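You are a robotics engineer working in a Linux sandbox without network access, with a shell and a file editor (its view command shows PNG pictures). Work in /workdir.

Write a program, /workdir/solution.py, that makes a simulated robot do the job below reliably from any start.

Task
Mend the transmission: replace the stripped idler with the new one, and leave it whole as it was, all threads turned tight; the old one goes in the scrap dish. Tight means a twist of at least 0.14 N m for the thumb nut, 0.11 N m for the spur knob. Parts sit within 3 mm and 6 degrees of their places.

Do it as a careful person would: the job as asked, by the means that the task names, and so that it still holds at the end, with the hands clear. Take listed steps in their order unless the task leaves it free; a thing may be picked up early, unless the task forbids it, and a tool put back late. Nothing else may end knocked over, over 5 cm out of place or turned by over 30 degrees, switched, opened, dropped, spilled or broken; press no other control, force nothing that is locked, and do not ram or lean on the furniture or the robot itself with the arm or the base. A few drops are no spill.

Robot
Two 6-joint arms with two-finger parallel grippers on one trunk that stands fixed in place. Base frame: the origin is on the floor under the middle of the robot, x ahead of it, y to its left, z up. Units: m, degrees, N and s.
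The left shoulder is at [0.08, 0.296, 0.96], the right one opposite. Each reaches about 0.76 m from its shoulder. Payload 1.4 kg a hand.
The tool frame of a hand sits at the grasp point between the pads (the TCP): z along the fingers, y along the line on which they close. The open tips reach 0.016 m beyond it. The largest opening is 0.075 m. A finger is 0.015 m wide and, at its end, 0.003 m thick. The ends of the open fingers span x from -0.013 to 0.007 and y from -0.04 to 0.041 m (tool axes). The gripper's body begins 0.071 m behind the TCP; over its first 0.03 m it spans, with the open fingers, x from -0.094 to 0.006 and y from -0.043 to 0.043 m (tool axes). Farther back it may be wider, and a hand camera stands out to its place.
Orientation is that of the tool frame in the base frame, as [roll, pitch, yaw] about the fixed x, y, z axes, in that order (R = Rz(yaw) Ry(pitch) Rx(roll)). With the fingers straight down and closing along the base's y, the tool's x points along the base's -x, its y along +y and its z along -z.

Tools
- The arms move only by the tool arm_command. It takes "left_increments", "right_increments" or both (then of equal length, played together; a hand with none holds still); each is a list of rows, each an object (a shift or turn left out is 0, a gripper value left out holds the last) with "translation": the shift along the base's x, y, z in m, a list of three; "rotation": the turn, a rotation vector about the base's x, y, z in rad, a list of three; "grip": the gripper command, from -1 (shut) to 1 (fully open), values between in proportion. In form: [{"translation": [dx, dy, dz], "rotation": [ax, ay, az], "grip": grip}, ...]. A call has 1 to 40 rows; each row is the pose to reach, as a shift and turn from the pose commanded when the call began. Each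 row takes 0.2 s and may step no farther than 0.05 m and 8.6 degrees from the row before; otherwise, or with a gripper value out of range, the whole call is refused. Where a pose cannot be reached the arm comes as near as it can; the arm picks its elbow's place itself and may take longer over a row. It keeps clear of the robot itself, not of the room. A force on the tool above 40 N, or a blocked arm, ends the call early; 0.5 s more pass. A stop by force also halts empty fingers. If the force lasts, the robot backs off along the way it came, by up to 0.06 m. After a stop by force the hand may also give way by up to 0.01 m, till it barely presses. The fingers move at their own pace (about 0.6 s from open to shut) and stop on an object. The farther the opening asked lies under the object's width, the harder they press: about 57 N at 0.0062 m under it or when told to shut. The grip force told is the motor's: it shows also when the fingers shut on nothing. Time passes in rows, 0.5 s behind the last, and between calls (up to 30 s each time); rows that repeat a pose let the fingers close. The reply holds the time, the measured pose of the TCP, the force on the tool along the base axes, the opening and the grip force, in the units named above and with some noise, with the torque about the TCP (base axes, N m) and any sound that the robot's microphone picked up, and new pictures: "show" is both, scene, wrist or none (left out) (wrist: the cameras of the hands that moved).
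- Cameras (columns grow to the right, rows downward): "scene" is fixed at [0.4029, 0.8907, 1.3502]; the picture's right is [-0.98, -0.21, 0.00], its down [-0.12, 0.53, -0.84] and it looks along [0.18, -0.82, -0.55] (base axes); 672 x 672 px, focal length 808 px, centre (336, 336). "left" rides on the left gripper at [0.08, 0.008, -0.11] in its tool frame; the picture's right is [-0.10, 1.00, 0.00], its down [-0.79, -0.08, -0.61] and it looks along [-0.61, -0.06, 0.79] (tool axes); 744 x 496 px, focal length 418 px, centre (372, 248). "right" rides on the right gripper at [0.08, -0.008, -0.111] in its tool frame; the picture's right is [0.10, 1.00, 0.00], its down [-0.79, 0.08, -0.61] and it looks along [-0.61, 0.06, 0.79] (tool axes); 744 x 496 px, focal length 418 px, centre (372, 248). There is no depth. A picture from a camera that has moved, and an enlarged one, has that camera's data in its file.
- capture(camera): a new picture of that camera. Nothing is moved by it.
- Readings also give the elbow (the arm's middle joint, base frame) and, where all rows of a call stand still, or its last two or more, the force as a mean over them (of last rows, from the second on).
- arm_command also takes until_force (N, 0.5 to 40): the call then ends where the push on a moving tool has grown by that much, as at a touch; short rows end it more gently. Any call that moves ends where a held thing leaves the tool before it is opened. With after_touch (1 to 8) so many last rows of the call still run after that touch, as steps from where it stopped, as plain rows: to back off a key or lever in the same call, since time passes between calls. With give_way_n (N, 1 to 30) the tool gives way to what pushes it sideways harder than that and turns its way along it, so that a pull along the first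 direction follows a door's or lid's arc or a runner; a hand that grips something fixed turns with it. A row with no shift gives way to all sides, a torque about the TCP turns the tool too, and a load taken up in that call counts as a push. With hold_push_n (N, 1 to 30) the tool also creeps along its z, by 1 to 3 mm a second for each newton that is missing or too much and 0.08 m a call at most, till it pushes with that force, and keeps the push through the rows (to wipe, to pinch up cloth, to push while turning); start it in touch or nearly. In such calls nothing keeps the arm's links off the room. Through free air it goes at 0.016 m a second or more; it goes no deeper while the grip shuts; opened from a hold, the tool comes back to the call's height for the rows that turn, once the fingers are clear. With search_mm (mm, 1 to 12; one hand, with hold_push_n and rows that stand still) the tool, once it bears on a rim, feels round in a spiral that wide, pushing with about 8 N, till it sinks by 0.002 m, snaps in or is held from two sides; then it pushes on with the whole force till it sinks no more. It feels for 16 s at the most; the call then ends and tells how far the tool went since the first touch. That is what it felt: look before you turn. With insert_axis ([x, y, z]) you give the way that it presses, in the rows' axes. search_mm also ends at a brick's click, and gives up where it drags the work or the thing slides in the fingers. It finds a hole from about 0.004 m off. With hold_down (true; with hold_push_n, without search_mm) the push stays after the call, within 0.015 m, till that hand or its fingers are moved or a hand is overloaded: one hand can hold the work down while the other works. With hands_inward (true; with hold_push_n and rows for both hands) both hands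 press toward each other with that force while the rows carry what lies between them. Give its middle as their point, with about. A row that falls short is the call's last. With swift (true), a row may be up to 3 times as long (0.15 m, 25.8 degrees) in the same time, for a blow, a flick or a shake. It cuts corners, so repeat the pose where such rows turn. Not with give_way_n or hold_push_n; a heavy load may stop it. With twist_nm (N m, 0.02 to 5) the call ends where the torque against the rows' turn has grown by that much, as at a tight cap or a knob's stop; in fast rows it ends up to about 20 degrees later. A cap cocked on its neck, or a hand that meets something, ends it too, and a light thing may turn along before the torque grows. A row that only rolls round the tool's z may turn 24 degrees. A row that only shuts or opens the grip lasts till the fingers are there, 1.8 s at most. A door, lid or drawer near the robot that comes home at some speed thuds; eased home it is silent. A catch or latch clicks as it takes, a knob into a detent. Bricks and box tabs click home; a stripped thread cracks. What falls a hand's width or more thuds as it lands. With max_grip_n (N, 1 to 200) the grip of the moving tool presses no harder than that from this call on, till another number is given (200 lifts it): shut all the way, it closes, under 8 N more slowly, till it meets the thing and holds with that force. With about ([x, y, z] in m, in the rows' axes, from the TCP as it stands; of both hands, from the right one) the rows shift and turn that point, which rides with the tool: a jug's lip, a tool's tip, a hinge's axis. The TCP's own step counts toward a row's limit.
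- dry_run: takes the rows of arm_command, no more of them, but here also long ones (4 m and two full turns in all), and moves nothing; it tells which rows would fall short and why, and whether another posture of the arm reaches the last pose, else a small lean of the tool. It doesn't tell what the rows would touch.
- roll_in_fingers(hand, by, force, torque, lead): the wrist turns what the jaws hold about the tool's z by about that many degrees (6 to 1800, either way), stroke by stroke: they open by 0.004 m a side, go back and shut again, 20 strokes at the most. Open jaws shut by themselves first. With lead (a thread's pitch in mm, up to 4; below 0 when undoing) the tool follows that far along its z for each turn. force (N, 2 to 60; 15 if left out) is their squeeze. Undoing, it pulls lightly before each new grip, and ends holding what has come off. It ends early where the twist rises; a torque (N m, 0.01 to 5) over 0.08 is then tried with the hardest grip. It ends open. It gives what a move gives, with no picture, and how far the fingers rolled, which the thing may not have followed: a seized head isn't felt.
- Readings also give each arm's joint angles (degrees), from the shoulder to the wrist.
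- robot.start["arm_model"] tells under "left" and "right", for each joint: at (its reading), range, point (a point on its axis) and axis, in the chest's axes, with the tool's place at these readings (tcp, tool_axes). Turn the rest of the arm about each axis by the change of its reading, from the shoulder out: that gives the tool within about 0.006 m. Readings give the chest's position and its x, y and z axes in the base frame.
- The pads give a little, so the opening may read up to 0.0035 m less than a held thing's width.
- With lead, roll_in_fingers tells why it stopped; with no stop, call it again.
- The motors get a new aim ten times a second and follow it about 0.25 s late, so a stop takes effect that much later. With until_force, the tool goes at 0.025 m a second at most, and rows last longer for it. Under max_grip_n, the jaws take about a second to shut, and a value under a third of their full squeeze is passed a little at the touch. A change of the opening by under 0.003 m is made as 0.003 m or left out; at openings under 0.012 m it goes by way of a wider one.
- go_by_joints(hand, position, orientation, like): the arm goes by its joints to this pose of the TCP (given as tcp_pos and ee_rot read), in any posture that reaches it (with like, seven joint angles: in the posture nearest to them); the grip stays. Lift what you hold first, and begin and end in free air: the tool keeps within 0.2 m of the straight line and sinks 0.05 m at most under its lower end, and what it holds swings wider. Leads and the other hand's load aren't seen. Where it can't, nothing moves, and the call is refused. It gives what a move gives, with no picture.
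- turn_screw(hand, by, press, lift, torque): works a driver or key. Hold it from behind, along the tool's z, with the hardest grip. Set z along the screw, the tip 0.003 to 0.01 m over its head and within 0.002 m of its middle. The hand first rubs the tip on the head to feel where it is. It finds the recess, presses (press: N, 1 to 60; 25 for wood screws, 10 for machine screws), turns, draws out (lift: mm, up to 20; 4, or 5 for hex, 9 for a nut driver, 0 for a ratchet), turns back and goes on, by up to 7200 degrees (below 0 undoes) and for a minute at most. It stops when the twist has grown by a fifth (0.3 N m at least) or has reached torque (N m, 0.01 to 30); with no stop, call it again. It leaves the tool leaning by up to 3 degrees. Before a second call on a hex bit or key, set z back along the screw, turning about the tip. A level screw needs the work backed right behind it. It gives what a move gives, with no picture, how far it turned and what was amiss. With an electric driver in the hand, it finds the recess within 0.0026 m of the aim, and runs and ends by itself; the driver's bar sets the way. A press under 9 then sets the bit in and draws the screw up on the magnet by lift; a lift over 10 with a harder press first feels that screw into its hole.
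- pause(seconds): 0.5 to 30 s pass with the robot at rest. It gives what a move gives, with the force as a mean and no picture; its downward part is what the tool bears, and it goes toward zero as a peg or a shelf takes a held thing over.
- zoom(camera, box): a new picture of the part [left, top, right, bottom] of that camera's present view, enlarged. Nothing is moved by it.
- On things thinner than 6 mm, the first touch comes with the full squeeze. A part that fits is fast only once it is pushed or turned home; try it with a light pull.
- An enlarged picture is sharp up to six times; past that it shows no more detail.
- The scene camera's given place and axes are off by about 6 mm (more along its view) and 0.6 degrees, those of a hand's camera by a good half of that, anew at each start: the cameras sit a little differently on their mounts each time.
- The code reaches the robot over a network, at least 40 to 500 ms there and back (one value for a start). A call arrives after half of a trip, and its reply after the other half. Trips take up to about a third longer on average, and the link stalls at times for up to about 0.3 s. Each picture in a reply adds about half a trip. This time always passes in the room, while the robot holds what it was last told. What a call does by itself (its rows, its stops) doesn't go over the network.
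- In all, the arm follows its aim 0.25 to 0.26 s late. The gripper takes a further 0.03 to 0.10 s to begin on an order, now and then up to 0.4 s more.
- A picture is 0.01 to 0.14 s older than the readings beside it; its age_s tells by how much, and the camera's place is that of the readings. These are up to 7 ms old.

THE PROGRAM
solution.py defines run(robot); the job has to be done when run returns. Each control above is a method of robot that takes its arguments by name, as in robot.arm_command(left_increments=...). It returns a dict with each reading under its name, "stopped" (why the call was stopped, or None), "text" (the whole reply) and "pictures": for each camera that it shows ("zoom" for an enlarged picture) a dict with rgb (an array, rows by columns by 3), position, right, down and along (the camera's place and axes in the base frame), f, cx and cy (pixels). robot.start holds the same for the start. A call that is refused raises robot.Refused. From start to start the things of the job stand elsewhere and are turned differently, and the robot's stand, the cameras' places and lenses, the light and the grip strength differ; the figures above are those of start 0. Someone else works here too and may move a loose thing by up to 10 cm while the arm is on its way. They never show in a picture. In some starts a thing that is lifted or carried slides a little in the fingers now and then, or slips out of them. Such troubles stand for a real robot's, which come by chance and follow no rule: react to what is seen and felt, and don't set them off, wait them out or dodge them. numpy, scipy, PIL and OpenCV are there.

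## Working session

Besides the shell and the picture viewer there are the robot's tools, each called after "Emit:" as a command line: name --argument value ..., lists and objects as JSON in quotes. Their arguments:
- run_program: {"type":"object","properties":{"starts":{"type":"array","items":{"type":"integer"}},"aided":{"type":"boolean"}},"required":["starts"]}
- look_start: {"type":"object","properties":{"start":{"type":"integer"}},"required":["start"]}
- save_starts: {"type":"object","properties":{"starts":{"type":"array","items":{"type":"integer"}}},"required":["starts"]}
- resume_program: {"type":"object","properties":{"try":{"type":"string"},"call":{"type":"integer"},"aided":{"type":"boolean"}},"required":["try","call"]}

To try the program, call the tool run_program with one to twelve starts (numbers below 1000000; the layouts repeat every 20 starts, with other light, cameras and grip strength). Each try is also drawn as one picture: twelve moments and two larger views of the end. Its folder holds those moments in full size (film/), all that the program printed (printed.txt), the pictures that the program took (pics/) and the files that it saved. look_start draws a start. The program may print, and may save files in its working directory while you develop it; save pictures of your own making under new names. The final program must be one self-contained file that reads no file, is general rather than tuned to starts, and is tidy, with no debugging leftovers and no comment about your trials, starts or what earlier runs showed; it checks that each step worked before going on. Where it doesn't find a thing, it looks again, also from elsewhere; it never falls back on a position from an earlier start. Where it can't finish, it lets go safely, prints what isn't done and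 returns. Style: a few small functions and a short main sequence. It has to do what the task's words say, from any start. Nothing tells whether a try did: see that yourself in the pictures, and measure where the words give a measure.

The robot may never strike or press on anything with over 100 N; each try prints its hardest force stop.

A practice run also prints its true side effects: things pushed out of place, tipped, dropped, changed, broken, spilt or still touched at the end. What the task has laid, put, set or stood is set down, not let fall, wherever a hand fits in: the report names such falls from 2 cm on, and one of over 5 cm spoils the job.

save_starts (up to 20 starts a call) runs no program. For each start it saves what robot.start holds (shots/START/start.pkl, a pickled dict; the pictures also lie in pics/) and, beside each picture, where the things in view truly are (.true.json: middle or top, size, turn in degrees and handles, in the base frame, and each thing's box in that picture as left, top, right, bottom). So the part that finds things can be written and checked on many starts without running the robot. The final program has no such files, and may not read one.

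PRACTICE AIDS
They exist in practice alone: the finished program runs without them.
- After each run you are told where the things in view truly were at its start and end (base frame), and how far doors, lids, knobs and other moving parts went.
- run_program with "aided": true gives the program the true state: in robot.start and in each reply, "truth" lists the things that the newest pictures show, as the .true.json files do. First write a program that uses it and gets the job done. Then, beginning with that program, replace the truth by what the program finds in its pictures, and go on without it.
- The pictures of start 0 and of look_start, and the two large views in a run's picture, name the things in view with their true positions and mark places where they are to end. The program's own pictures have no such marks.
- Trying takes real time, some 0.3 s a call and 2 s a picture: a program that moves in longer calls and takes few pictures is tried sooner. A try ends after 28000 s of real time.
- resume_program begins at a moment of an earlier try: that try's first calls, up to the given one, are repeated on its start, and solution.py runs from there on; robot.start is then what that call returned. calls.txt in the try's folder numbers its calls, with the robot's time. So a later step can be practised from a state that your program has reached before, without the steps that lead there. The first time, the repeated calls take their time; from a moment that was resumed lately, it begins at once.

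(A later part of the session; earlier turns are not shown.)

```bash
cd /workdir; cat dev/job.py
```

```text
# ---------------------------------------------------------------- the bench: getting about and finding things

CARRY = 0.105  # the pads' height at which a held part clears the gearbox
LEANS = (20, 25, 15, 30, 10, 35)
CELL = 5 * MM
GRID = np.stack(np.meshgrid(np.arange(-0.3, 0.2, CELL), np.arange(-0.4, 0.4, CELL), [0.], indexing='ij'), -1)[:, :, 0]
STATIONS = np.array([(x, y, TABLE) for x in (0.44, 0.3, 0.58, 0.22) for y in (0.15, -0.08, 0.36, -0.3)])  # base frame
AROUND = np.vstack([np.eye(3), -np.eye(3)])
SIGHT_LINE = np.array([0, -0.28, 1])  # the camera's ray through the part of its picture that the fingers leave free


class Bench:
    def __init__(self, robot):
        self.left, self.right = self.arms = Arm(robot, 'left'), Arm(robot, 'right')
        self.active = self.right
        self.parts, self.dish = make_parts(), Dish('scrap dish')
        self.bare = np.zeros(GRID.shape[:2], bool)

    def gearbox(self):
        return BASE + [solid for part in self.parts if part.fitted for solid in part.placed()]

    def loose(self, *but):
        apart = (*but, self.left.part, self.right.part)
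        return [thing for thing in (*self.parts, self.dish)
                if thing.place is not None and not thing.fitted and thing not in apart]

    def solids(self, *but):
        return self.gearbox() + [solid for thing in self.loose(*but) for solid in thing.placed()]

    def holder(self, part):
        return next((arm for arm in self.arms if arm.part is part), None)


def raised(hand, height=CARRY):
    return shifted(hand, Z * max(0, height - apply(hand, GRASP)[2]))


def can_work(arm, hand):
    return arm.reaches(hand) and arm.reaches(raised(hand), bend=28)


def can_just_work(arm, hand):
    """Whether the robot itself finds a pose in reach, with some play, and the camera is ahead of the trunk there."""
    sides = (shifted(hand, np.array([side, 0, -1]) * (5 * MM + arm.caution)) for side in (-1, 1))
    return (arm.box @ hand @ arm.lens)[0, 3] > TRUNK and arm.could_run(raised(arm.aim), raised(hand), *sides)


def travel(arm, target, *first):
    """Goes to a pose at the height for carrying, turning the wrist the way that it has room for."""
    start, end = raised(arm.aim), raised(target)
    half = (spin_of(end) - spin_of(start)) / 2
    near, far = turned(start, start[:3, 3], half), turned(end, end[:3, 3], -half)
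    arm.go(start, *first, moved(near, gap(near, far) / 2), end, target)


def rest(arm):
    travel(arm, inv(arm.box) @ hand_at(np.array([0.29, 0.45 if arm.side == 'left' else -0.45, TABLE + 0.2]), 0, 12))


def use(bench, arm):
    """Takes the other arm out of the way."""
    if bench.active is not arm:
        rest(bench.active)
        bench.active = arm
    return arm


def easy_yaws(arm, point, yaws=None):
    """Yaws for the hand at a point, the easiest for the arm first."""
    way = point - apply(inv(arm.box), arm.points[0])
    bearing = np.degrees(np.arctan2(way[1], way[0]))
    return sorted((yaw for yaw in yaws or range(-120, 121, 15) if abs(yaw - bearing) < 115),
                  key=lambda yaw: abs(yaw - 0.7 * bearing))


def viewpoint(arm, point, distance):
    """A pose from which the arm's camera sees a point of the table, or None."""
    for leans, yaw in product(((12, 20, 30, 3), (-12, -25)), easy_yaws(arm, point)[:9]):
        for lean in leans:
            hand = hand_at(np.zeros(3), yaw, lean)
            hand = shifted(hand, point - apply(hand @ arm.lens, distance * SIGHT_LINE / norm(SIGHT_LINE)))
            if apply(hand, GRASP)[2] >= CARRY and arm.reaches(hand):
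                return hand
    return None


def hide(picture, points):
    picture.hide(apply(inv(picture.pose), points))


def hide_lookalikes(bench, picture, thing):
    for other in (*bench.parts, bench.dish):
        if other is not thing and other.colour == thing.colour and other.place is not None:
            hide(picture, apply(other.place, other.corners))


def sight(bench, arm):
    """Takes a picture. Where it shows the gearbox, the arm learns from it where its hand truly is."""
    picture = arm.look()
    if arm.part:
        margin = AROUND * (18 if arm.part.dropped else 6) * MM
        hide(picture, apply(arm.load, [corner + side for corner in arm.part.corners for side in margin]))
    if picture.shows(picture.project(apply(inv(picture.pose), BASE[2].corners()))).mean() > 0.2:
        spread, search = ((0.02, 0.06), 0.12) if arm.lessons < 2 else ((4 * MM, 0.015), 8 * MM)
        seen, share = locate(picture, bench.gearbox(), [np.eye(4)], spread, search)
        if share > 0.6:
            arm.learn(seen)
            picture.pose = arm.tool @ arm.lens
    return picture


def clearance(things):
    """How far each point of the grid lies from these things."""
    return np.min([np.ones(GRID.shape[:2]), *(norm(GRID - t.place[:3, 3], axis=-1) - t.radius for t in things)], axis=0)


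def scan(bench, arm):
    """Takes a picture and notes where it shows bare table. A part that lies there for now takes nothing from that."""
    picture = sight(bench, arm)
    pixels = picture.project(apply(inv(picture.pose), GRID))
    steep = norm((GRID - picture.pose[:3, 3])[..., :2], axis=-1) < 1.8 * picture.pose[2, 3]
    wood = cv2.medianBlur((picture.colours() == WOOD).astype(np.uint8), 5)
    bare = (picture.sample(wood, pixels) > 0) | bench.bare & (clearance(bench.loose(bench.dish)) < 0.015)
    bench.bare = np.where(picture.shows(pixels) & steep, bare, bench.bare)
    return picture


def scan_at(bench, arm, point, distance):
    """Goes to scan a point of the table, if the arm can."""
    view = viewpoint(arm, np.array(point), distance)
    if view is None:
        return None
    travel(use(bench, arm), view)
    return scan(bench, arm)


def find_gearbox(bench):
    arm, spur = use(bench, bench.left), bench.parts[1]
    for station in STATIONS:
        view = viewpoint(arm, apply(inv(arm.box), station), 0.36)
        if view is None:
            continue
        travel(arm, view)
        picture = arm.look()
        for point in blobs(picture, spur.colour, spur.seat[2, 3], spur.radius, on_wood=False):
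            guesses = [pose(point) @ spin(yaw) @ pose(-spur.seat[:3, 3] * (1, 1, 0)) for yaw in range(0, 360, 15)]
            seen, share = locate(picture, bench.gearbox(), guesses, (0.01, 0.05), 0.015)
            if share > 0.7:
                level = levelled(seen)
                arm.box, arm.aim = arm.box @ level, inv(level) @ arm.aim
                arm.learn(inv(level) @ seen)
                return
    raise Mishap('the gearbox was not found')


def survey(bench):
    """Has both arms look at the gearbox and at the table about it from several sides."""
    left, right = bench.arms
    for point in ((-0.02, 0.16, 0), (-0.08, 0.03, 0)):
        scan_at(bench, left, point, 0.33)
    for point, yaw in (((-0.05, 0, 0.11), -20), ((0, 0.03, 0.11), -70)):
        for hand in [hand for lean in LEANS if left.reaches(hand := hand_at(np.array(point), yaw, lean))][:1]:
            travel(use(bench, left), hand)
            scan(bench, left)
    right.box, right.doubt[6:, 6:] = left.box, left.doubt[6:, 6:]
    right.aim = right.tool
    for distance in (0.5, 0.42, 0.34, 0.26):
        scan_at(bench, right, (0, -0.04, 0), distance)


def spins(place, period, step):
    """Guesses at the turn of a thing that is the same again after its period."""
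    return [place @ spin(angle) for angle in np.arange(-period / 2, period / 2 - 0.1, step)] if period else [place]


def inspect(arm, part, guess, spread, search, ground=WOOD, hidden=()):
    """The pose of a part from an enlarged picture, or None."""
    picture = arm.look(apply(guess, 0.7 * part.height * Z), part.radius + search + 4 * MM)
    for solid in hidden:
        hide(picture, solid.corners())
    pitch = part.teeth and 360 / part.teeth
    place, share = locate(picture, part.detail, spins(guess, pitch, pitch / 6), spread, search, ground)
    if share < part.likeness:
        return None
    if isinstance(part, Spur):
        bore = locate(picture, HEXAGON, spins(place, 60, 10), (0.2 * MM, 0.03), 0.3 * MM)[0]
        place = place @ spin(spin_of(inv(place) @ bore))
    return place


def spot(bench, arm, picture, thing):
    """Notes where the picture shows a loose thing, and tells whether it does."""
    hide(picture, BASE[0].corners())
    hide(picture, np.vstack([solid.corners() for solid in bench.gearbox()[2:]]))
    hide_lookalikes(bench, picture, thing)
    turns = [spin(angle) for angle in (range(-90, 90, 12) if thing.oblong else [0])]
    before = spin(0 if thing.place is None else spin_of(thing.place))
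    fits = [locate(picture, thing.solids, [pose(point) @ before @ more for more in turns], (6 * MM, 0.04),
                   0.6 * thing.radius) for point in blobs(picture, thing.colour, 0.7 * thing.height, thing.radius)]
    for place, share in sorted(fits, key=lambda found: -found[1]):
        if share > 0.55 and (thing.oblong or inspect(arm, thing, place, (6 * MM, 0.04), 4 * MM) is not None):
            top = picture.project(apply(inv(picture.pose) @ place, thing.height * Z))
            thing.place = pose(picture.at_height(top, thing.height) * (1, 1, 0)) @ spin(spin_of(place))
            return True
    return False


def tour(bench, start):
    """A point of the table and then all stations, the nearest to it first."""
    stations = [apply(inv(bench.left.box), station) * (1, 1, 0) for station in STATIONS]
    return sorted([start, *stations], key=lambda point: norm(point - start))


def search(bench, thing, spot=spot):
    """Looks for a loose thing where it was last, then from station to station."""
    last = np.array([-0.05, -0.15, 0]) if thing.place is None else thing.place[:3, 3] * (1, 1, 0)
    for point in tour(bench, last):
        for arm in sorted(bench.arms, key=lambda arm: arm is not bench.active):
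            picture = scan_at(bench, arm, point, 0.33)
            if picture and spot(bench, arm, picture, thing):
                say('found', thing.name, thing.place[:3, 3] * 1e3, spin_of(thing.place), tilt_of(thing.place), err(bench, thing))  # dev
                return
            if picture:
                break
    thing.dropped = True
    raise Mishap(f'the {thing.name} was not found')


# ---------------------------------------------------------------- choosing how to hold

def is_clear(arm, hand, opening, solids):
    """Whether the open hand and its camera's view of the pads stay clear of some solids."""
    outline = np.vstack([finger_edges(opening)[::4, :3], BODY, CAMERA, np.linspace(GRASP, arm.lens[:3, 3], 30)[4:]])
    return not any(solid.covers(apply(hand, outline), 5 * MM) for solid in solids)


def stances(bench, ways, part, point, yaws=None, test=can_work, but=None):
    """Yields for each way (arm, lean) that has one a pose in which it holds the part with its foot on the point."""
    solids = bench.solids(part, but)
    for arm, lean in ways:
        for yaw in yaws or easy_yaws(arm, point)[:11]:
            hand = hand_at(point + part.grasp, yaw, lean)
            if is_clear(arm, hand, part.opening, solids) and test(arm, hand):
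                yield arm, lean, hand
                break


def best_stances(bench, takers, *where, **more):
    """Easy stances, those of the takers first; failing these, one at the edge of an arm's reach."""
    easy = [(arm, lean) for lean in (*LEANS, 40) for arm in bench.arms if (arm, lean) not in takers]
    edge = [(arm, lean) for lean in (0, -15, -30, 40, 10, 30, 45) for arm in bench.arms]
    return (list(stances(bench, takers + easy, *where, **more))
            or list(islice(stances(bench, edge, *where, test=can_just_work, **more), 1)))


def grip_yaws(part):
    """The yaws from which a part with flats can be gripped, first the one that keeps its turn. Else None."""
    if part.period < 60:
        return None
    steps = sorted(range(-120, 121, part.period) if part.period < 360 else [0], key=abs)
    return [(spin_of(part.place) + part.yaws[0] + step + 180) % 360 - 180 for step in steps]


def seat_yaws(arm, lean, part):
    return [yaw for yaw in part.yaws if can_work(arm, hand_at(apply(part.seat, part.grasp), yaw, lean))]


def fitters(bench, part):
    """The ways (arm, lean) to work on the part at its seat, the best first."""
    counts = {lean: min(len(seat_yaws(bench.left, lean, part)), 8) for lean in LEANS}
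    if not any(counts.values()):
        raise Mishap(f'the seat of the {part.name} is out of reach')
    return [(bench.left, lean) for lean in sorted(LEANS, key=lambda lean: -counts[lean])
            if counts[lean] > 0.6 * max(counts.values())]


def room(bench):
    """How far each point of the grid lies from all that is not bare table."""
    free = cv2.distanceTransform(np.pad(bench.bare, 1).astype(np.uint8), cv2.DIST_L2, 5)[1:-1, 1:-1] * CELL
    return np.minimum(free, clearance(bench.loose()))


def parking(bench, arm, part, takers):
    """A cell of the grid where the held part has room and one of the takers can reach it, and a yaw for the hand."""
    best = (-0.1, 0.05, 0) if takers[0][0] is arm else apply(inv(arm.box), (0.33, 0, TABLE))
    backward = part.oblong and arm.held[1, 0] < 0  # then it is turned far, to be taken from its other end next
    for margin in (25 * MM, 12 * MM):
        cells = [tuple(3 * cell) for cell in np.argwhere(room(bench)[::3, ::3] > part.radius + margin)]
        for cell in sorted(cells, key=lambda cell: norm(GRID[cell] - best)):
            yaws = easy_yaws(arm, GRID[cell])[::-1] if backward else None
            for *_, hand in stances(bench, [(arm, arm.lean)], part, GRID[cell], yaws):
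                if any(stances(bench, takers[:3], part, GRID[cell])):
                    return cell, spin_of(hand)
    return None, None


# ---------------------------------------------------------------- picking up and setting down

SHUT = 0.


def ease(arm):
    """Takes most of the pressure off the fingers, short of lifting them."""
    arm.go(shifted(arm.aim, 0.8 * (arm.tool - arm.aim)[2, 3] * Z))


def close_in(arm, hand, on_face=False):
    """Lowers the open fingers about a part, on a gear until their tips rest on its face."""
    above = shifted(hand, 0.013 * Z)
    arm.go(above)
    arm.settle(above, 1.3 * MM)
    arm.go(shifted(arm.aim, -0.013 * Z), speed=0.15)
    arm.settle(hand, tries=8, axes=(1, 1, 0 if on_face else 0.6))
    if on_face:
        arm.go(shifted(arm.aim, -7 * MM * Z), speed=0.1)
        ease(arm)


def grip(arm, part, place):
    """Shuts the fingers on a part that stands at this place."""
    arm.go(SHUT, max_grip_n=50)
    say('grip', part.name, arm=arm)  # dev
    if abs(arm.width - part.width) > 2.5 * MM:
        raise Mishap(f'the fingers missed the {part.name}')
    held = inv(arm.tool) @ place
    arm.part, arm.held = part, shifted(held, -Y * apply(held, part.grasp)[1])


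def check_grip(arm):
    """Looks how the part now sits in the fingers, and tells whether it was made out."""
    place = inspect(arm, arm.part, arm.load, (2 * MM, 0.05), 6 * MM, GREY)
< truncated lines 334-497 >
...ss(cover.ears))  # dev
    return lightness(cover.inside) < 0.87 * lightness(cover.ears)


def body_grip(part, yaw, lean):
    """The tool's pose that has the pads on the widest of a part, however that lies."""
    return raised(hand_at(apply(part.place, part.middle), yaw, lean), 10 * MM)


def best_turn(bench, part, opening):
    """An arm, a yaw and a lean to take the part with, and the lean that then has it nearest to upright or level."""
    def badness(plan):
        yaw, lean, then = plan
        held = inv(body_grip(part, yaw, lean)) @ part.place
        askew, strain = abs(held[1, 2]) * norm(held[1, :2]), abs(lean - 20) + abs(then - 20) + abs(yaw) / 3
        return abs(tilt_of(body_grip(part, yaw, then) @ held) - 180 * is_capsized(part)) + 100 * askew + 0.1 * strain
    yaws = [(spin_of(part.place) + side) % 360 - 180 for side in (90, 270)] if part.oblong else range(-120, 121, 10)
    plans = [min(product([yaw], [lean], ALL_LEANS), key=badness) for yaw in yaws for lean in ALL_LEANS]
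    solids = bench.solids(part, bench.dish)
    for slack, (yaw, lean, then), arm in product((0, 0.008, 0.025), sorted(plans, key=badness), bench.arms):
        hand = body_grip(part, yaw, lean)
        if is_clear(arm, shifted(hand, slack * Z), opening, solids) and can_work(arm, hand):
            return arm, yaw, lean, then
    raise Mishap(f'the {part.name} is out of reach')


def cradle(arm, part, held):
    """Notes a part that sits anyhow in the fingers as held by what it would stand on. Gives its pose on that foot."""
    hand = hand_at(np.zeros(3), 0, arm.lean)
    lying = hand @ held
    foot = levelled(lying @ pose(part.middle), apply(lying, part.corners)[:, 2].min())
    arm.part, arm.held = part, inv(hand) @ foot
    return inv(foot) @ lying


def drawn_back(hand, by=0.07):
    return hand @ pose(-by * Z)


def pass_on(giver, taker, hand, place):
    """Has the taker grip, with its tool at about this pose, what the giver holds out. Gives its pose in the hand."""
    part = giver.part
    taker.go(drawn_back(hand))
    seen, share = locate(taker.look(), part.solids, [place], (6 * MM, 0.06), 0.02, SHINY)
    say('across', share, gap(place, seen) * [1e3, 1e3, 1e3, 57.3, 57.3, 57.3], err(giver, part, seen))  # dev
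    if share > 0.55:
        hand, place = shifted(hand, apply(seen, part.middle) - apply(place, part.middle)), seen
    taker.go(drawn_back(hand, 0.04))
    taker.settle(drawn_back(hand, 0.04), 2 * MM)
    taker.go(drawn_back(taker.aim, -0.04), speed=0.2)
    grip(taker, part, place)
    giver.part, held = None, taker.held
    cradle(taker, part, held)
    taker.look()  # dev
    giver.go(OPEN, drawn_back(giver.aim), speed=0.4)
    return held


def roll_over(bench, arm, held):
    """Has the other hand take the cover by its end, roll it half round and give it back. Gives its pose in the hand."""
    cover, (helper, side) = arm.part, (bench.right, 1) if arm is bench.left else (bench.left, -1)
    frame = inv(arm.box) @ pose(MEETING) @ spin(-125 * side) @ pose(rotation=turn(side * X * np.pi / 2))
    ready = {one: inv(arm.box) @ hand_at(MEETING + (-0.1, 0.2 * way, 0), -30 * way, 20)
             for one, way in zip(bench.arms, (1, -1))}
    offer, rolls = frame @ hand_at(np.zeros(3), 0, arm.lean), [spin(side * angle) for angle in range(0, 181, 30)]
    end = frame @ hand_at(apply(inv(frame) @ offer @ held, cover.middle) + 0.031 * X, 180, 90)
    travel(arm, ready[arm])
    try:
        travel(helper, ready[helper], OPEN)
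        arm.go(offer)
        held = pass_on(arm, helper, end, arm.tool @ held)
        helper.go(*(end @ roll for roll in rolls))
        place, arm.lean = helper.tool @ held, 20
        return pass_on(helper, arm, frame @ hand_at(apply(inv(frame) @ place, cover.grasp), 0, arm.lean), place)
    finally:
        bench.active, empty = (helper, arm) if helper.part else (arm, helper)
        empty.go(OPEN, drawn_back(empty.aim, 0.03), ready[empty], speed=0.6)
        rest(empty)
        bench.active.go(ready[bench.active], speed=0.6)


def turn_over(bench, part):
    """Takes a part that is hard to get at, and puts it where there is room, as upright as the hands can get it."""
    opening = min(part.girth + 16 * MM, OPEN)
    arm, yaw, lean, arm.lean = best_turn(bench, part, opening)
    part.dropped = True
    say('turn over', part.name, arm.side, yaw, lean, arm.lean)  # dev
    travel(use(bench, arm), shifted(body_grip(part, yaw, lean), 0.04 * Z), opening)
    found = next(make_out(bench, arm, part, [part.place]), None)
    if found is None:
        raise Mishap(f'the {part.name} does not show from close by')
    part.place = found[0]
    say('close up', apply(part.place, part.middle) * 1e3, tilt_of(part.place), found[1], err(bench, part))  # dev
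    close_in(arm, shifted(body_grip(part, yaw, lean), 4 * MM * Z), on_face=True)
    arm.go(SHUT, max_grip_n=50)
    say('body grip', arm=arm)  # dev
    held = inv(arm.tool) @ part.place
    lying = cradle(arm, part, held)
    arm.go(raised(arm.aim, CARRY + 0.025), speed=0.3)
    if is_capsized(part):
        lying = cradle(arm, part, roll_over(bench, arm, held))
    park(bench, part, fitters(bench, part))
    part.place = part.place @ lying


def rescue(bench, part):
    """Finds a dropped part, and turns it over unless it stands on its post or on the table."""
    search(bench, part, spot_dropped)
    if part.oblong and shows_hollow(bench.active, part):
        part.place = part.place @ pose(part.middle, turn(Y * np.pi)) @ pose(-part.middle)
    tilt = tilt_of(part.place)
    if tilt < 12 and norm(gap(part.seat, part.place)[:2]) < 5 * MM:
        part.place, part.fitted, part.dropped = shifted(part.seat, Z * max(above_seat(part), 2 * PLAY)), True, False
    elif tilt < 12 and part.place[2, 3] < 4 * MM:
        part.place, part.dropped = levelled(part.place), False
    elif tilt > 110 and isinstance(part, Spur):
        raise Mishap(f'the {part.name} lies upside down, and is too flat to be turned over')
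    else:
        turn_over(bench, part)


# ---------------------------------------------------------------- taking off

PITCH, THREAD = 1 * MM, 6 * MM
PLAY = 2.5 * MM  # a part that seems no higher than this above its seat is on it


def above_seat(part):
    return part.place[2, 3] - part.seat[2, 3]


def look_at_post(bench, arm, part):
    """Tells whether a fitted part shows on its post, and notes how high it sits."""
    sight(bench, arm)
    truths(part.name[-3:])  # dev
    for guess in (part.place, *(shifted(part.seat, rise * MM * Z) for rise in (0, 7, 14, 21))):
        place = inspect(arm, part, guess, (2 * MM, 0.02), 5 * MM, GREY, SHAFT if isinstance(part, Idler) else ())
        if place is not None and norm(gap(part.seat, place)[:2]) < 5 * MM:
            eye = (arm.tool @ arm.lens)[:3, 3]
            ray, post = apply(place, part.height * Z) - eye, part.seat[:3, 3] - eye
            height = ray[2] * (post[:2] @ ray[:2]) / (ray[:2] @ ray[:2]) - post[2] - part.height
            say('height', part.name, height * 1e3, (place[:3, 3] - part.seat[:3, 3]) * 1e3)  # dev
            part.place = shifted(part.seat, Z * (height if height > PLAY else 0))
            return True
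    say('height: not seen', part.name)  # dev
    return False


def take_hold(bench, part, way):
    """Grips a fitted part, ready to turn it left (way 1) or right (-1). Gives the arm and the turn's end yaws."""
    arm, lean = fitters(bench, part)[0]
    use(bench, arm).lean = lean
    yaws = seat_yaws(arm, lean, part)[::way]
    say('take hold', part.name, arm.lean, yaws)  # dev
    travel(arm, hand_at(apply(part.place, part.grasp) + 0.025 * Z, yaws[0], lean), part.opening)
    seen = look_at_post(bench, arm, part)
    close_in(arm, hand_at(apply(part.place, part.grasp), yaws[0], lean), part.teeth)
    part.fitted = seen
    grip(arm, part, part.place)
    part.fitted = True
    return arm, yaws[0], yaws[-1]


def arc(point, start, end, lean):
    return [hand_at(point, yaw, lean) for yaw in np.linspace(start, end, int(abs(end - start) / 8) + 2)[1:]]


def stroke(arm, part, first, last, **options):
    """Turns the gripped part along its thread, and tells whether twist_nm ended that."""
    stopped = arm.go(*arc(apply(part.place, part.grasp), first, last, arm.lean), **options)
    height = above_seat(part) + PITCH * (spin_of(arm.tool) - first) / 360
    part.place = shifted(part.seat, Z * np.clip(height, 0, THREAD))
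    return stopped


def swing_back(arm, part, yaw):
    """Opens the fingers, turns them back about the part and grips it again."""
    point, arm.part = apply(part.place, part.grasp), None
    arm.go(arm.aim, arm.aim, part.opening, *arc(point, spin_of(arm.aim), yaw, arm.lean))
    arm.settle(hand_at(point, yaw, arm.lean), 1.5 * MM, tries=3)
    grip(arm, part, part.place)


def comes_off(arm, part):
    """Pulls lightly on the gripped part, and tells whether it follows. If not, it is pressed back."""
    aim = arm.aim
    arm.go(shifted(aim, 8 * MM * Z), press=-6, speed=0.3)
    say('pull', (arm.load - part.place)[2, 3] * 1e3, arm=arm)  # dev
    if (arm.load - part.place)[2, 3] < 7 * MM:
        arm.go(aim, press=4, speed=0.3)
        say('back', (arm.load - part.place)[2, 3] * 1e3, arm=arm)  # dev
    return (arm.load - part.place)[2, 3] > 3 * MM


def unscrew(arm, part, first, last):
    for _ in range(int(2 * THREAD / PITCH * 360 / (last - first))):
        stroke(arm, part, first, last, press=2)
        if above_seat(part) > THREAD - 0.01 * MM and comes_off(arm, part):
            return
        swing_back(arm, part, first)
    raise Mishap(f'the {part.name} does not come off')


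def take_off(bench, part):
    arm, first, last = take_hold(bench, part, 1)
    if part.twist:
        unscrew(arm, part, first, last)
    part.fitted = False
    arm.go(raised(arm.aim), speed=0.15)


def fetch(bench, part, takers):
    """Gets the part into the hand of one of the takers (arm, lean), by way of the table if need be."""
    for _ in range(12):
        arm = bench.holder(part)
        if arm and (arm, arm.lean) in takers and not part.dropped:
            checkpoint(bench, 'holding ' + part.name)  # dev
            return use(bench, arm)
        if arm:
            park(bench, part, takers)
        elif part.fitted:
            take_off(bench, part)
        elif part.dropped:
            rescue(bench, part)
        else:
            pick(bench, part, takers)
    raise Mishap(f'the {part.name} could not be picked up')


def lay_aside(bench, part):
    takers = fitters(bench, part)
    fetch(bench, part, takers)
    park(bench, part, takers)


def scrap(bench, part):
    dish = bench.dish
    search(bench, dish)
    floor = pose(dish.place[:3, 3] + 4 * MM * Z)
    hands = {(arm, lean): hand for arm, lean, hand in best_stances(bench, [], part, floor[:3, 3], but=dish)}
    if not hands:
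        raise Mishap(f'the {dish.name} is out of reach')
    arm = fetch(bench, part, list(hands))
    yaw = spin_of(hands[arm, arm.lean])
    guesses = [dish.place @ spin(angle) for angle in (0, -6, 6)]
    place, share = locate(hover(bench, arm, floor, yaw), dish.solids, guesses, (6 * MM, 0.04), 0.02)
    say('dish', share, gap(dish.place, place)[:3] * 1e3)  # dev
    if share < 0.55:
        raise Mishap(f'the {dish.name} is no longer where it was')
    set_down(arm, shifted(floor, gap(dish.place, place)[:3] * (1, 1, 0)), yaw)
    if inspect(arm, part, part.place, (4 * MM, 0.02), 0.012, RED) is None:
        raise Mishap(f'the {part.name} does not show in the {dish.name}')


# ---------------------------------------------------------------- putting on

def feel_home(bench, arm, hand):
    """Lowers the held part until the tool is at this pose. Where it is borne too early, it feels about in a spiral.

    The part is turned to and fro all the while, so that friction lets it slide.
    """
    part, stuck, height = arm.part, 0, arm.tool[2, 3] - hand[2, 3]
    for k in range(36):
        turns = stuck // 2
        offset = 0.55 * MM * np.sqrt(turns) * np.array([np.cos(2.4 * turns), np.sin(2.4 * turns), 0])
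        aim = moved(arm.aim, 0.6 * gap(arm.tool, shifted(hand, offset)))
        aim[2, 3] = arm.tool[2, 3] - (1 if stuck else 5) * MM
        arm.go(*(turned(aim, arm.load[:3, 3], side * part.rock) for side in (1, -1)), aim, press=5 if stuck else 0)
        before = arm.load[:3, 3]  # dev
        if part.twist or part.teeth and stuck:
            sight(bench, arm)
        last, height = height, arm.tool[2, 3] - hand[2, 3]
        say('  feel', k, stuck, before * 1e3, arm.load[:3, 3] * 1e3, height * 1e3, arm=arm)  # dev
        if last - height < MM:
            if stuck and height < 2 * MM and norm(gap(arm.tool, hand)[:2]) < 3.5 * MM:
                arm.go(aim)
                return
            stuck += 1
    raise Mishap(f'the {part.name} does not go home')


def put_on(bench, part):
    arm = fetch(bench, part, fitters(bench, part))
    yaws = seat_yaws(arm, arm.lean, part) or part.yaws
    home = shifted(part.seat, THREAD * Z) if part.twist else part.seat

    def over(height, aside=0.):
        return carrying(arm, shifted(home, (0, aside, height - home[2, 3])), yaws[len(yaws) // 2], part.period)
    travel(arm, over(0.085))
    sight(bench, arm)
    if not check_grip(arm):
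        park(bench, part, fitters(bench, part))
        raise Mishap(f'the {part.name} did not sit well in the fingers')
    if isinstance(part, Idler):  # on its way down it has to pass the shaft
        arm.go(over(0.06, -2.5 * MM))
        arm.settle(over(0.06, -2.5 * MM), 1.5 * MM)
    arm.go(shifted(arm.aim, Z * (part.post + 6 * MM - arm.load[2, 3])), speed=0.15)
    sight(bench, arm)
    arm.settle(over(part.post + 4 * MM))
    checkpoint(bench, 'over ' + part.name)  # dev
    feel_home(bench, arm, over(home[2, 3]))
    part.fitted, part.place = True, home
    release(arm)
    if not look_at_post(bench, arm, part):
        part.place = shifted(home, 2 * PLAY * Z)
    if not is_on(part):
        raise Mishap(f'the {part.name} is not on its seat')


def is_on(part):
    return part.fitted and above_seat(part) < PLAY + (THREAD if part.twist else 0)


def tighten(bench, part):
    """Turns a part down its thread until it has borne its twist in two strokes running."""
    arm, first, last = take_hold(bench, part, -1)
    stops = 0
    for _ in range(int(2 * THREAD / PITCH * 360 / (first - last))):
        stops = stops + 1 if stroke(arm, part, first, last, press=3, twist_nm=part.twist) else 0
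        say('stroke', stops, spin_of(arm.tool), part.place[2, 3] * 1e3, arm=arm)  # dev
        if stops == 2:
            break
        swing_back(arm, part, first)
    release(arm)
    if stops < 2 or not look_at_post(bench, arm, part) or above_seat(part) > PLAY:
        raise Mishap(f'the {part.name} does not get tight on its seat')


def refit(bench, part):
    if not is_on(part):
        put_on(bench, part)
    if part.twist:
        tighten(bench, part)
```

```bash
cd /workdir; sed -n 330,500p dev/job.py
```

```text
def check_grip(arm):
    """Looks how the part now sits in the fingers, and tells whether it was made out."""
    place = inspect(arm, arm.part, arm.load, (2 * MM, 0.05), 6 * MM, GREY)
    if place is not None:
        say('in hand', arm.part.name, gap(arm.load, place) * [1e3, 1e3, 1e3, 57.3, 57.3, 57.3], err(arm, arm.part, place))  # dev
        arm.held = inv(arm.tool) @ place
    else: say('MISHAP? not made out in hand', arm.part.name)  # dev
    return place is not None


def release(arm):
    part, arm.part = arm.part, None
    arm.go(arm.aim, arm.aim, max(part.opening, arm.width + 8 * MM))
    arm.go(shifted(arm.aim, 0.03 * Z))


def carrying(arm, place, yaw, period=0):
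    """The tool's pose, at about this yaw, that has the held part at a place, but for a turn by its period."""
    angle = yaw - spin_of(place @ inv(arm.held))
    angle = (angle + 180) % 360 - 180
    return place @ spin(round(angle / period) * period if period else angle) @ inv(arm.held)


def pick(bench, part, takers):
    """Picks a part off the table. If it is no longer where it was, it is only looked for."""
    choices = best_stances(bench, takers, part, part.place[:3, 3], grip_yaws(part))
    if not choices:
        return turn_over(bench, part)
    arm, arm.lean, hand = choices[0]
    say('pick', part.name, arm.side, arm.lean, spin_of(hand))  # dev
    travel(use(bench, arm), shifted(hand, 0.03 * Z), part.opening)
    place = inspect(arm, part, part.place, (4 * MM, 0.02), 0.012)
    if place is None:
        return search(bench, part)
    say('seen', part.name, gap(part.place, place) * [1e3, 1e3, 1e3, 57.3, 57.3, 57.3], err(arm, part, place))  # dev
    yaw = spin_of(hand) + (spin_of(inv(part.place) @ place) if grip_yaws(part) else 0)
    place = levelled(place, place[2, 3])
    close_in(arm, hand_at(apply(place, part.grasp), yaw, arm.lean), part.teeth)
    grip(arm, part, place)
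    arm.go(shifted(arm.aim, 0.03 * Z))


def hover(bench, arm, place, yaw):
    """Brings the held part above a place, and gives a picture from there."""
    travel(arm, shifted(carrying(arm, place, yaw), 0.06 * Z))
    check_grip(arm)
    return scan(bench, arm)


def lower(arm, place, yaw):
    """Lowers the held part toward a place until it is borne, and tells whether that was about there."""
    arm.go(shifted(carrying(arm, place, yaw), 0.012 * Z), speed=0.4)
    heights, push = [arm.load[2, 3] - place[2, 3]], arm.push
    while (len(heights) < 4 or heights[-4] - heights[-1] > 2.5 * MM) and heights[-1] > -0.02 and arm.push < push + 11:
        arm.go(shifted(arm.aim, -4 * MM * Z), speed=0.07)
        heights.append(arm.load[2, 3] - place[2, 3])
    ease(arm)
    say('down', arm.part.name, arm.load[:3, 3] * 1e3, np.array(heights) * 1e3, arm=arm)  # dev
    return -0.02 < heights[-1] < 0.012


def set_down(arm, place, yaw):
    if not lower(arm, place, yaw):
        raise Mishap(f'the {arm.part.name} did not come to rest where it should')
    arm.part.place = levelled(arm.load, place[2, 3])
    release(arm)


def park(bench, part, takers):
    """Sets the held part on the table, at a place that a last look shows to be bare."""
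    arm = use(bench, bench.holder(part))
    for station in tour(bench, np.array([-0.1, 0.2, 0])):
        cell, yaw = parking(bench, arm, part, takers)
        if cell is None:
            scan_at(bench, arm, station, 0.33)
            continue
        hover(bench, arm, pose(GRID[cell]), yaw)
        say('park', part.name, GRID[cell] * 1e3, yaw, room(bench)[cell] * 1e3)  # dev
        if room(bench)[cell] > part.radius + 8 * MM:
            return set_down(arm, pose(GRID[cell]), yaw)
    raise Mishap(f'no room was found for the {part.name}')


# ---------------------------------------------------------------- a part that was dropped

PERCHES = np.array([(x, y, 15 if x else 42) for x in (-32, 0, 32) for y in range(-90, 91, 36)]) * MM  # on the gearbox
ALL_LEANS = range(-30, 41, 10)
MEETING = np.array([0.5, 0, TABLE + 0.25])  # where a part passes from hand to hand, in the base frame


def rests(part):
    """The ways in which a part may have come to lie, as rotations."""
    def tipped(tilts, step):
        return [turn(apply(spin(way), X * np.radians(tilt))) for way, tilt in product(range(0, 360, step), tilts)]
    if part.oblong:
        return [tip @ spin(spin_of(part.place) + yaw)[:3, :3]
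                for yaw, tip in product(range(-90, 90, 18), [np.eye(3), *tipped([30], 45)])]
    return [np.eye(3), turn(X * np.pi), *tipped(part.tilts, 30)]


def rested(bench, eye, part, place):
    """The pose, near this one along the line of sight, in which the part rests on the table or the gearbox, or None."""
    def is_free(place):
        points = apply(place, [part.middle, *part.corners])
        return points[:, 2].min() > 0 and not any(solid.covers(points, -MM) for solid in solids)
    if abs(place[2, 2]) < 0.95 and apply(place, part.middle)[2] > 0.04 and not part.oblong:
        return None  # a round part on its side would roll off from up there
    solids, ray, doubt = bench.gearbox(), apply(place, part.middle) - eye, max(0.25 * MM / part.radius, 6 * MM)
    places = [shifted(place, ray * rise / ray[2]) for rise in np.arange(-doubt, doubt, MM)]
    resting = [upper for under, upper in zip(places, places[1:]) if is_free(upper) and not is_free(under)]
    perched = part.oblong and norm(place[:2, 3]) < 0.15 and is_free(place)
    return min(resting, key=lambda other: norm(other - place), default=place if perched else None)


def make_out(bench, arm, part, guesses, least=18):
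    """Yields poses near the guesses in which the part may lie, each with how much of a new picture it explains."""
    picture = arm.look(apply(guesses[0], part.middle), 8 * part.radius)
    hide_lookalikes(bench, picture, part)
    for place in guesses:
        for reach in (0.6, 0.1):
            place, share = locate(picture, part.solids, [place], (0.01, 0.3), reach * part.radius, SHINY)
        score = (share - 0.4) * len(seen_edges(picture, inv(picture.pose) @ place, part.solids, SHINY))
        if share > 0.55 and score > least:
            yield place, score


def hints(bench, picture, part):
    """Yields points at which a dropped part may show: by its shape on the gearbox, elsewhere by its colour."""
    yield from (apply(part.seat, part.middle) + side * Y for side in ((0, -0.07, 0.07) if part.oblong else (0,)))
    for perch in [] if part.oblong else PERCHES:
        guesses = [pose(perch, rest) @ pose(-part.middle) for rest in rests(part)[:2]]
        place, share = locate(picture, part.solids, guesses, (0.01, 0.05), 0.022, SHINY)
        if share > 0.65:
            yield apply(place, part.middle)
    hide_lookalikes(bench, picture, part)
    for solid in bench.gearbox() if part.colour in (WHITE, BLACK) else []:
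        hide(picture, solid.corners())
    yield from (point + 0.01 * Z for point in blobs(picture, part.colour, 0.01, part.radius, False) if point[0] < 0.1)


def spot_dropped(bench, arm, picture, part):
    """Notes where the picture shows a part, on its post or lying anyhow, and tells whether it does."""
    tint, fits = (picture.colours() == part.colour).astype(np.float32), []
    for point in hints(bench, picture, part):
        ray = (point - picture.pose[:3, 3]) / (point - picture.pose[:3, 3])[2]
        guesses = [pose(point + rise * ray, rest) @ pose(-part.middle) for rise in (0, 0.02) for rest in rests(part)]
        for seen, score in make_out(bench, arm, part, guesses, 70 if part.oblong else 18):
            inner = picture.project(apply(inv(picture.pose) @ seen, [(part.corners + part.middle) / 2]))
            place = rested(bench, picture.pose[:3, 3], part, seen)
            if place is not None and picture.sample(tint, inner).mean() > 0.3:
                fits.append((place, score * (1 + 0.25 * place[:2, 2] @ part.place[:2, 2])))
    say('fits', *[f'{apply(f[0], part.middle) * 1e3} {tilt_of(f[0]):.0f} {f[1]:.0f};' for f in sorted(fits, key=lambda f: -f[1])[:5]])  # dev
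    part.place = max(fits, key=lambda found: found[1], default=[part.place])[0]
    return bool(fits)


def is_capsized(part):
    return isinstance(part, Cover) and tilt_of(part.place) > 90


def shows_hollow(arm, cover):
    """Whether the cover is darker inside its rim than on its ears, as it is when it lies upside down."""
    def lightness(points):
        pixels = picture.project(apply(inv(picture.pose) @ cover.place, points))
        return np.median(picture.sample(picture.features[..., 0], pixels[None, picture.shows(pixels)]))
    picture = arm.look(apply(cover.place, cover.middle), cover.radius)
    say('hollow', 100 * lightness(cover.inside) / lightness(cover.ears))  # dev
    return lightness(cover.inside) < 0.87 * lightness(cover.ears)
```

```bash
cd /workdir; cat dev/arm.py dev/main.py dev/x16.py
```

```text
# ---------------------------------------------------------------- the arm

TABLE = 0.74  # a first guess at the table's height; the gearbox gives the true one
OPEN = 0.075
TRUNK = 0.175  # how far ahead the trunk stands out above the table, with a margin
STIFFNESS = np.array([80, 80, 80, 30, 10, 10])  # of the joints, in N m per rad
GRASP = np.array([-0.5, 0, 10.5]) * MM  # the middle of the pads' ends, in the tool's axes
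# A finger's contour as its camera sees it, and its root, in the tool's axes with y counted from the pad.
FINGER = np.array([(-31, 0, -18.8), (-24.5, 0, -8.5), (-19, 0, .3), (-9.5, 0, 11.6), (-5, 0, 15.8), (5, 0, 16),
                   (5, 3.1, 16), (5, 7.5, -9), (5, 13.8, -25.6), (5, 20.4, -42)]) * MM
ROOT = np.array([(-60, 0, -60), (5, 26, -58)]) * MM
BODY = np.array([(x, y, -55) for x in (-94, -69, -44, -19, 6) for y in range(-90, 91, 15)]) * MM
CAMERA = np.array([(x, y, -90) for x in range(20, 111, 15) for y in range(-30, 31, 15)]) * MM


def hand_at(point, yaw, lean):
    """The tool's pose with its pads on a point, its fingers leaning forward about their closing line."""
    axes = turn(Z * np.radians(yaw)) @ turn(Y * np.radians(180 - lean))
    return pose(point - axes @ GRASP, axes)


def increment(start, end):
    way = gap(start, end)
    return {'translation': way[:3].tolist(), 'rotation': way[3:].tolist()}


def finger_edges(width):
    rows = []
    for side in (-1, 1):
        line = (FINGER + Y * width / 2) * (1, side, 1)
        for a, b in zip(line, line[1:]):
            count, way = int(norm(b - a) / (0.8 * MM)), side * (b - a) / norm(b - a)
            rows += [[*(a + (b - a) * (i + .5) / count), *way, 1, 0, 0] for i in range(count)]
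    return np.array(rows)


class Arm:
    """One arm, with what its camera has shown of the joints' errors. Its poses are true ones, not readings."""

    def __init__(self, robot, side):
        self.robot, self.side = robot, side
        model, chest = robot.start['arm_model'][side], np.array(robot.start['chest position'])
        self.joints = [i for i, axis in enumerate(model['axis']) if any(axis)]
        self.rest, self.limits = (np.radians(model[key])[self.joints] for key in ('at', 'range'))
        self.points, self.axes = np.array(model['point'])[self.joints] + chest, np.array(model['axis'])[self.joints]
        self.rest_pose = pose(model['tcp'] + chest, Rotation.from_matrix(np.transpose(model['tool_axes'])).as_matrix())
        self.errors, self.box, self.lessons = np.zeros(6), pose(TABLE * Z), 0
        self.doubt = np.diag(np.r_[np.full(6, 0.03), 0.05, 0.05, 0.02, 0.1] ** 2)
        self.part, self.held, self.lean, self.caution = None, None, 0, 0.
        self.note(robot.start)
        self.command, self.aim = self.read, self.tool
        picture = Picture(robot.start['pictures'][side])
        self.f, self.size = picture.f, np.array(picture.free.shape[::-1])
        self.lens, self.knows_lens = inv(self.read) @ picture.pose, False
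        self.find_lens(picture)

    def note(self, reply):
        self.reply = reply  # dev
        read = {key[len(self.side) + 1:]: value for key, value in reply.items() if key.startswith(self.side)}
        self.read = pose(read['tcp_pos'], Rotation.from_euler('xyz', read['ee_rot'], degrees=True).as_matrix())
        self.posture, self.angles = list(read['joint angles']), np.radians(read['joint angles'])[self.joints]
        self.width, self.push, self.twist = read['grip_width'], read['wrist_force'][2], read['ft_torque'][2]

    def forward(self, angles):
        """The tool's pose in the base frame at these joint angles, and how it moves with each."""
        chain, points, axes = np.eye(4), [], []
        for point, axis, angle in zip(self.points, self.axes, angles - self.rest):
            points.append(apply(chain, point))
            axes.append(chain[:3, :3] @ axis)
            chain = chain @ pose(point, turn(axis * angle)) @ pose(-point)
        tool = chain @ self.rest_pose
        return tool, np.c_[np.cross(axes, tool[:3, 3] - points), axes].T

    def solve(self, target):
        """Joint angles for a pose, and whether they get there."""
        angles, scale = self.rest.copy(), np.repeat([1, 0.2], 3)
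        for _ in range(20):
            tool, rate = self.forward(angles)
            miss, rate = gap(tool, self.box @ target) * scale, rate * scale[:, None]
            if norm(miss) < 1e-4:
                break
            step = np.linalg.solve(rate.T @ rate + 1e-4 * np.eye(6), rate.T @ miss)
            angles = np.clip(angles + step / max(1, 2 * abs(step).max()), *self.limits.T)
        return angles, norm(miss) < 1e-3

    def reaches(self, target, bend=42):
        """Whether the arm takes a pose well clear of the trunk, with its elbow bent and room left at each joint."""
        points = apply(self.box @ target, [(0, 0, 0), (0.11, 0, -0.12), (-0.094, 0.06, -0.07), (-0.094, -0.06, -0.07)])
        if (points[:, 0] - [0.235, *np.where(points[1:, 2] < 0.89, TRUNK, 0.135)]).min() < self.caution:
            return False
        angles, solved = self.solve(target)
        room = np.minimum(angles - self.errors - self.limits[:, 0], self.limits[:, 1] - angles + self.errors)
        return solved and room.min() > np.radians(5) + 2 * self.caution and angles[2] > np.radians(bend)

    def could_run(self, *targets):
        """Whether the robot tells that the arm would get through these poses."""
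        if not all(self.solve(target)[1] for target in targets):
            return False
        rows = [increment(self.command, self.order(target, 0)) for target in targets]
        return 'fall short' not in self.robot.dry_run(**{self.side + '_increments': rows})['text']

    @property
    def tool(self):
        correction = self.forward(self.angles + self.errors)[0] @ inv(self.forward(self.angles)[0])
        return inv(self.box) @ correction @ self.read

    @property
    def load(self):
        return self.tool @ self.held

    def order(self, target, press):
        """The pose to command so that the tool truly gets to the target, and presses straight down there (N)."""
        angles = self.solve(target)[0]
        tool, rate = self.forward(angles)
        return self.forward(angles - self.errors - press * rate[2] / STIFFNESS)[0] @ inv(tool) @ self.box @ target

    def go(self, *steps, speed=1., press=0., **options):
        """Runs through steps, each a pose for the tool or an opening of the jaws. True if twist_nm ended them."""
        rows, last = [], self.command
        for step in steps:
            if np.ndim(step):
                way, self.aim = gap(last, self.order(step, press)), step
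                count = int(max(norm(way[:3]) / 0.04, norm(way[3:]) / 0.145) / speed) + 1
                rows += [(moved(last, way * (i + 1) / count), {}) for i in range(count)]
                last = rows[-1][0]
            else:
                rows.append((last, {'grip': 2 * step / OPEN - 1}))
        for first in range(0, len(rows), 40):
            batch = rows[first:first + 40]
            increments = [{**increment(self.command, at), **more} for at, more in batch]
            reply = self.robot.arm_command(**{self.side + '_increments': increments}, **options)
            self.note(reply)
            self.command = batch[-1][0]
            if reply['stopped'] or 'out of reach' in reply['text']:
                self.command, self.aim = self.read, self.tool
                if 'torque grew' in reply['text']:
                    return True
                self.caution += 0 if reply['stopped'] else 8 * MM
                raise Mishap(f'the {self.side} arm ' + (reply['stopped'] or 'fell short'))
        if self.part and self.is_empty():
            raise Mishap(f'the {self.part.name} is not in the fingers')
        return False

    def is_empty(self):
        return self.width < (4 * MM if self.part.dropped else 0.6 * self.part.width)

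    def anchor(self):
        """Commands the present aim outright, so that later increments count from a known pose."""
        angles = Rotation.from_matrix(self.command[:3, :3]).as_euler('xyz', degrees=True)
        self.note(self.robot.go_by_joints(hand=self.side, position=self.command[:3, 3].tolist(),
                                          orientation=angles.tolist(), like=self.posture))

    def settle(self, target, within=MM, tries=12, axes=(1, 1, 0.6)):
        """Nudges the aim until the tool is at the target despite sag and friction."""
        for _ in range(tries):
            miss = gap(self.tool, target) * (*axes, 1, 1, 1)
            if norm(miss * np.repeat([1, 0.04], 3)) < within:
                break
            self.go(moved(self.aim, 0.55 * gap(self.tool, target) * (*np.sign(axes), 1, 1, 1)))

    def look(self, around=None, radius=None):
        """A picture from the hand's camera, enlarged around a point if one is given, with the hand masked."""
        if around is None:
            reply = self.robot.capture(camera=self.side)
        else:
            point = apply(inv(self.tool @ self.lens), around)
            half = self.size * np.clip(self.f * radius / point[2] / self.size[1], 1 / 12, 1 / 2)
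            middle = np.clip(self.f * point[:2] / point[2] + self.size / 2, half, self.size - half)
            box = np.r_[middle - half, middle + half].round().astype(int)
            reply = self.robot.zoom(camera=self.side, box=box.tolist())
        picture = Picture(next(iter(reply['pictures'].values())))
        if around is None and not self.knows_lens:
            self.find_lens(picture)
        picture.pose = self.tool @ self.lens
        picture.hide(apply(inv(self.lens), BODY))
        for side in (-1, 1):
            picture.hide(apply(inv(self.lens), (np.vstack([FINGER, ROOT]) + Y * self.width / 2) * (1, side, 1)))
        return picture

    def find_lens(self, picture):
        """Learns from the fingers' contours where the camera truly sits on the hand."""
        view, share = fit(picture, lambda view: finger_edges(self.width), [inv(self.lens)], GRASP, (4 * MM, 0.001), 40)
        if share > 0.8:
            self.lens, self.knows_lens = inv(view), True

    def learn(self, seen):
        """Updates the joints' errors and the gearbox's pose from where the gearbox seems to be."""
        tool = self.box @ self.tool
        miss = gap(tool, self.box @ inv(seen) @ self.tool)
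        rate = np.zeros((6, 10))
        rate[:, :6] = self.forward(self.angles + self.errors)[1]
        rate[:3, 6:9], rate[:, 9] = -np.eye(3), -np.r_[np.cross(Z, (tool - self.box)[:3, 3]), Z]
        doubt = self.doubt + np.diag(np.r_[np.full(6, 0.003), np.zeros(4)] ** 2)
        gain = doubt @ rate.T @ inv(rate @ doubt @ rate.T + np.diag(np.repeat([0.2 * MM, 0.002], 3) ** 2))
        step, self.doubt = gain @ miss, doubt - gain @ rate @ doubt
        self.errors, self.box = self.errors + step[:6], moved(self.box, np.r_[step[6:9], Z * step[9]])
        self.lessons += 1


# ---------------------------------------------------------------- the job

def recover(bench):
    """Lifts the hand clear after a mishap. A loose part that it still holds stays in it."""
    arm, part = bench.active, bench.active.part
    if part and not part.fitted and arm.is_empty():
        part.place, part.dropped, arm.part = levelled(arm.load), True, None
    if not arm.part or part.fitted:
        arm.part = None
        arm.go(np.clip(arm.width + 0.012, 0.02, OPEN))
    arm.go(raised(arm.aim), speed=0.15)
    arm.anchor()


def attempt(bench, step, *things, tries=7):
    """Runs a step, anew after each mishap, and tells whether it worked."""
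    for again in range(tries):
        try:
            if again:
                recover(bench)
                checkpoint(bench, 'recovered')  # dev
            step(bench, *things)
            return True
        except Exception as mishap:  # a refused call, or a picture that makes no sense, is a mishap too
            print(f'Trouble: {mishap}')
            if not isinstance(mishap, Mishap): import sys, traceback; traceback.print_exc(file=sys.stdout); print('Error!', repr(mishap))  # dev
            say('MISHAP', mishap, arm=bench.active)  # dev
            bench.active.look()  # dev
            bench.active.robot.capture(camera='scene')  # dev
            truths('')  # dev
    return False


def withdraw(bench):
    """Sets down what is still held, and takes the hands clear."""
    arm = bench.active
    if arm.part and not attempt(bench, park, arm.part, [(arm, arm.lean)], tries=2):
        lower(arm, levelled(arm.load), spin_of(arm.aim))
        release(arm)
    rest(arm)


def plan(bench):
    knob, spur, left_nut, right_nut, cover, old, new = bench.parts
    return [('find the gearbox', find_gearbox), ('look over the table', survey),
            *((f'find the {thing.name}', search, thing) for thing in (new, bench.dish)),
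            *((f'take off the {part.name}', lay_aside, part) for part in (knob, spur, left_nut, right_nut, cover)),
            (f'scrap the {old.name}', scrap, old),
            *((f'fit the {part.name}', refit, part) for part in (new, cover, left_nut, right_nut, spur, knob))]


def run(robot):
    bench = Bench(robot)
    steps = plan(bench)
    for done, (_, step, *things) in enumerate(steps):
        if skip(bench, done): continue  # dev
        if not attempt(bench, step, *things):
            print('Not done:', ', '.join(name for name, *_ in steps[done:]))
            print('FAILED at step', done)  # dev
            attempt(bench, recover, tries=1)
            break
    attempt(bench, withdraw)

DATA = []
def views(bench, part, label):
    for arm in bench.arms:
        for off in ((0, 0, 0), (0.05, 0.07, 0), (0.03, -0.08, 0)):
            p = scan_at(bench, arm, part.place[:3, 3] * (1, 1, 0) + off, 0.33)
            if p is None: continue
            place, share = locate(p, part.solids, [levelled(part.place)], (0.01, 0.3), 0.03, SHINY)
            z = arm.look(apply(place, part.middle), part.radius)
            DATA.append((label, arm.side, share, place, *[dict(png=cv2.imencode('.png', q.rgb[..., ::-1])[1], free=cv2.imencode('.png', q.free)[1], cam=(q.f, q.centre, q.pose)) for q in (p, z)]))
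    pickle.dump(DATA, open('data.pkl', 'wb'))

def flip(bench, part):
    views(bench, part, 'up')
    arm = fetch(bench, part, fitters(bench, part))
    part.dropped = True
    lying = cradle(arm, part, roll_over(bench, arm, arm.held))
    park(bench, part, fitters(bench, part))
    part.place = part.place @ lying
    bench.active.robot.capture(camera='scene'); truths(part.name[-3:])
    views(bench, part, 'down')

def restore(bench, part):
    fetch(bench, part, fitters(bench, part)); park(bench, part, fitters(bench, part))
    bench.active.robot.capture(camera='scene'); truths(part.name[-3:])

def nearby(bench, part, x, y):
    point = apply(inv(bench.left.box), (x, y, TABLE)) * (1, 1, 0)
    choices = best_stances(bench, [], part, point, grip_yaws(part) if False else None)
    if not choices: return say('MISHAP? no stance to lay', x, y)
    arm, lean, hand = choices[0]
    say('lay with', arm.side, lean, spin_of(hand))
    part.place, home = part.place, part.place
    ch = list(stances(bench, [(arm, lean)], part, part.place[:3, 3]))
    if not ch: return say('MISHAP? no stance to fetch', x, y)
    pick(bench, part, [(arm, lean)])
    assert arm.part is part and arm.lean == lean
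    travel(arm, shifted(carrying(arm, pose(point), spin_of(hand)), 0.06 * Z))
    set_down(arm, pose(point), spin_of(hand))
    rest(arm); arm.robot.capture(camera='scene'); truths(part.name[-3:])
    part.place = home

def plan(bench, _plan=plan):
    p = _plan(bench); cover, nut = bench.parts[4], bench.parts[2]
    rng = np.random.default_rng(int(bench.left.f * 100))
    return p[:9] + [('flip', flip, cover), ('restore', restore, cover), ('near', nearby, nut, rng.uniform(0.195, 0.225), rng.uniform(0.0, 0.33)), ('restore', restore, nut)]
def attempt(bench, step, *things, tries=3, _attempt=attempt):
    return _attempt(bench, step, *things, tries=min(3, tries))
```

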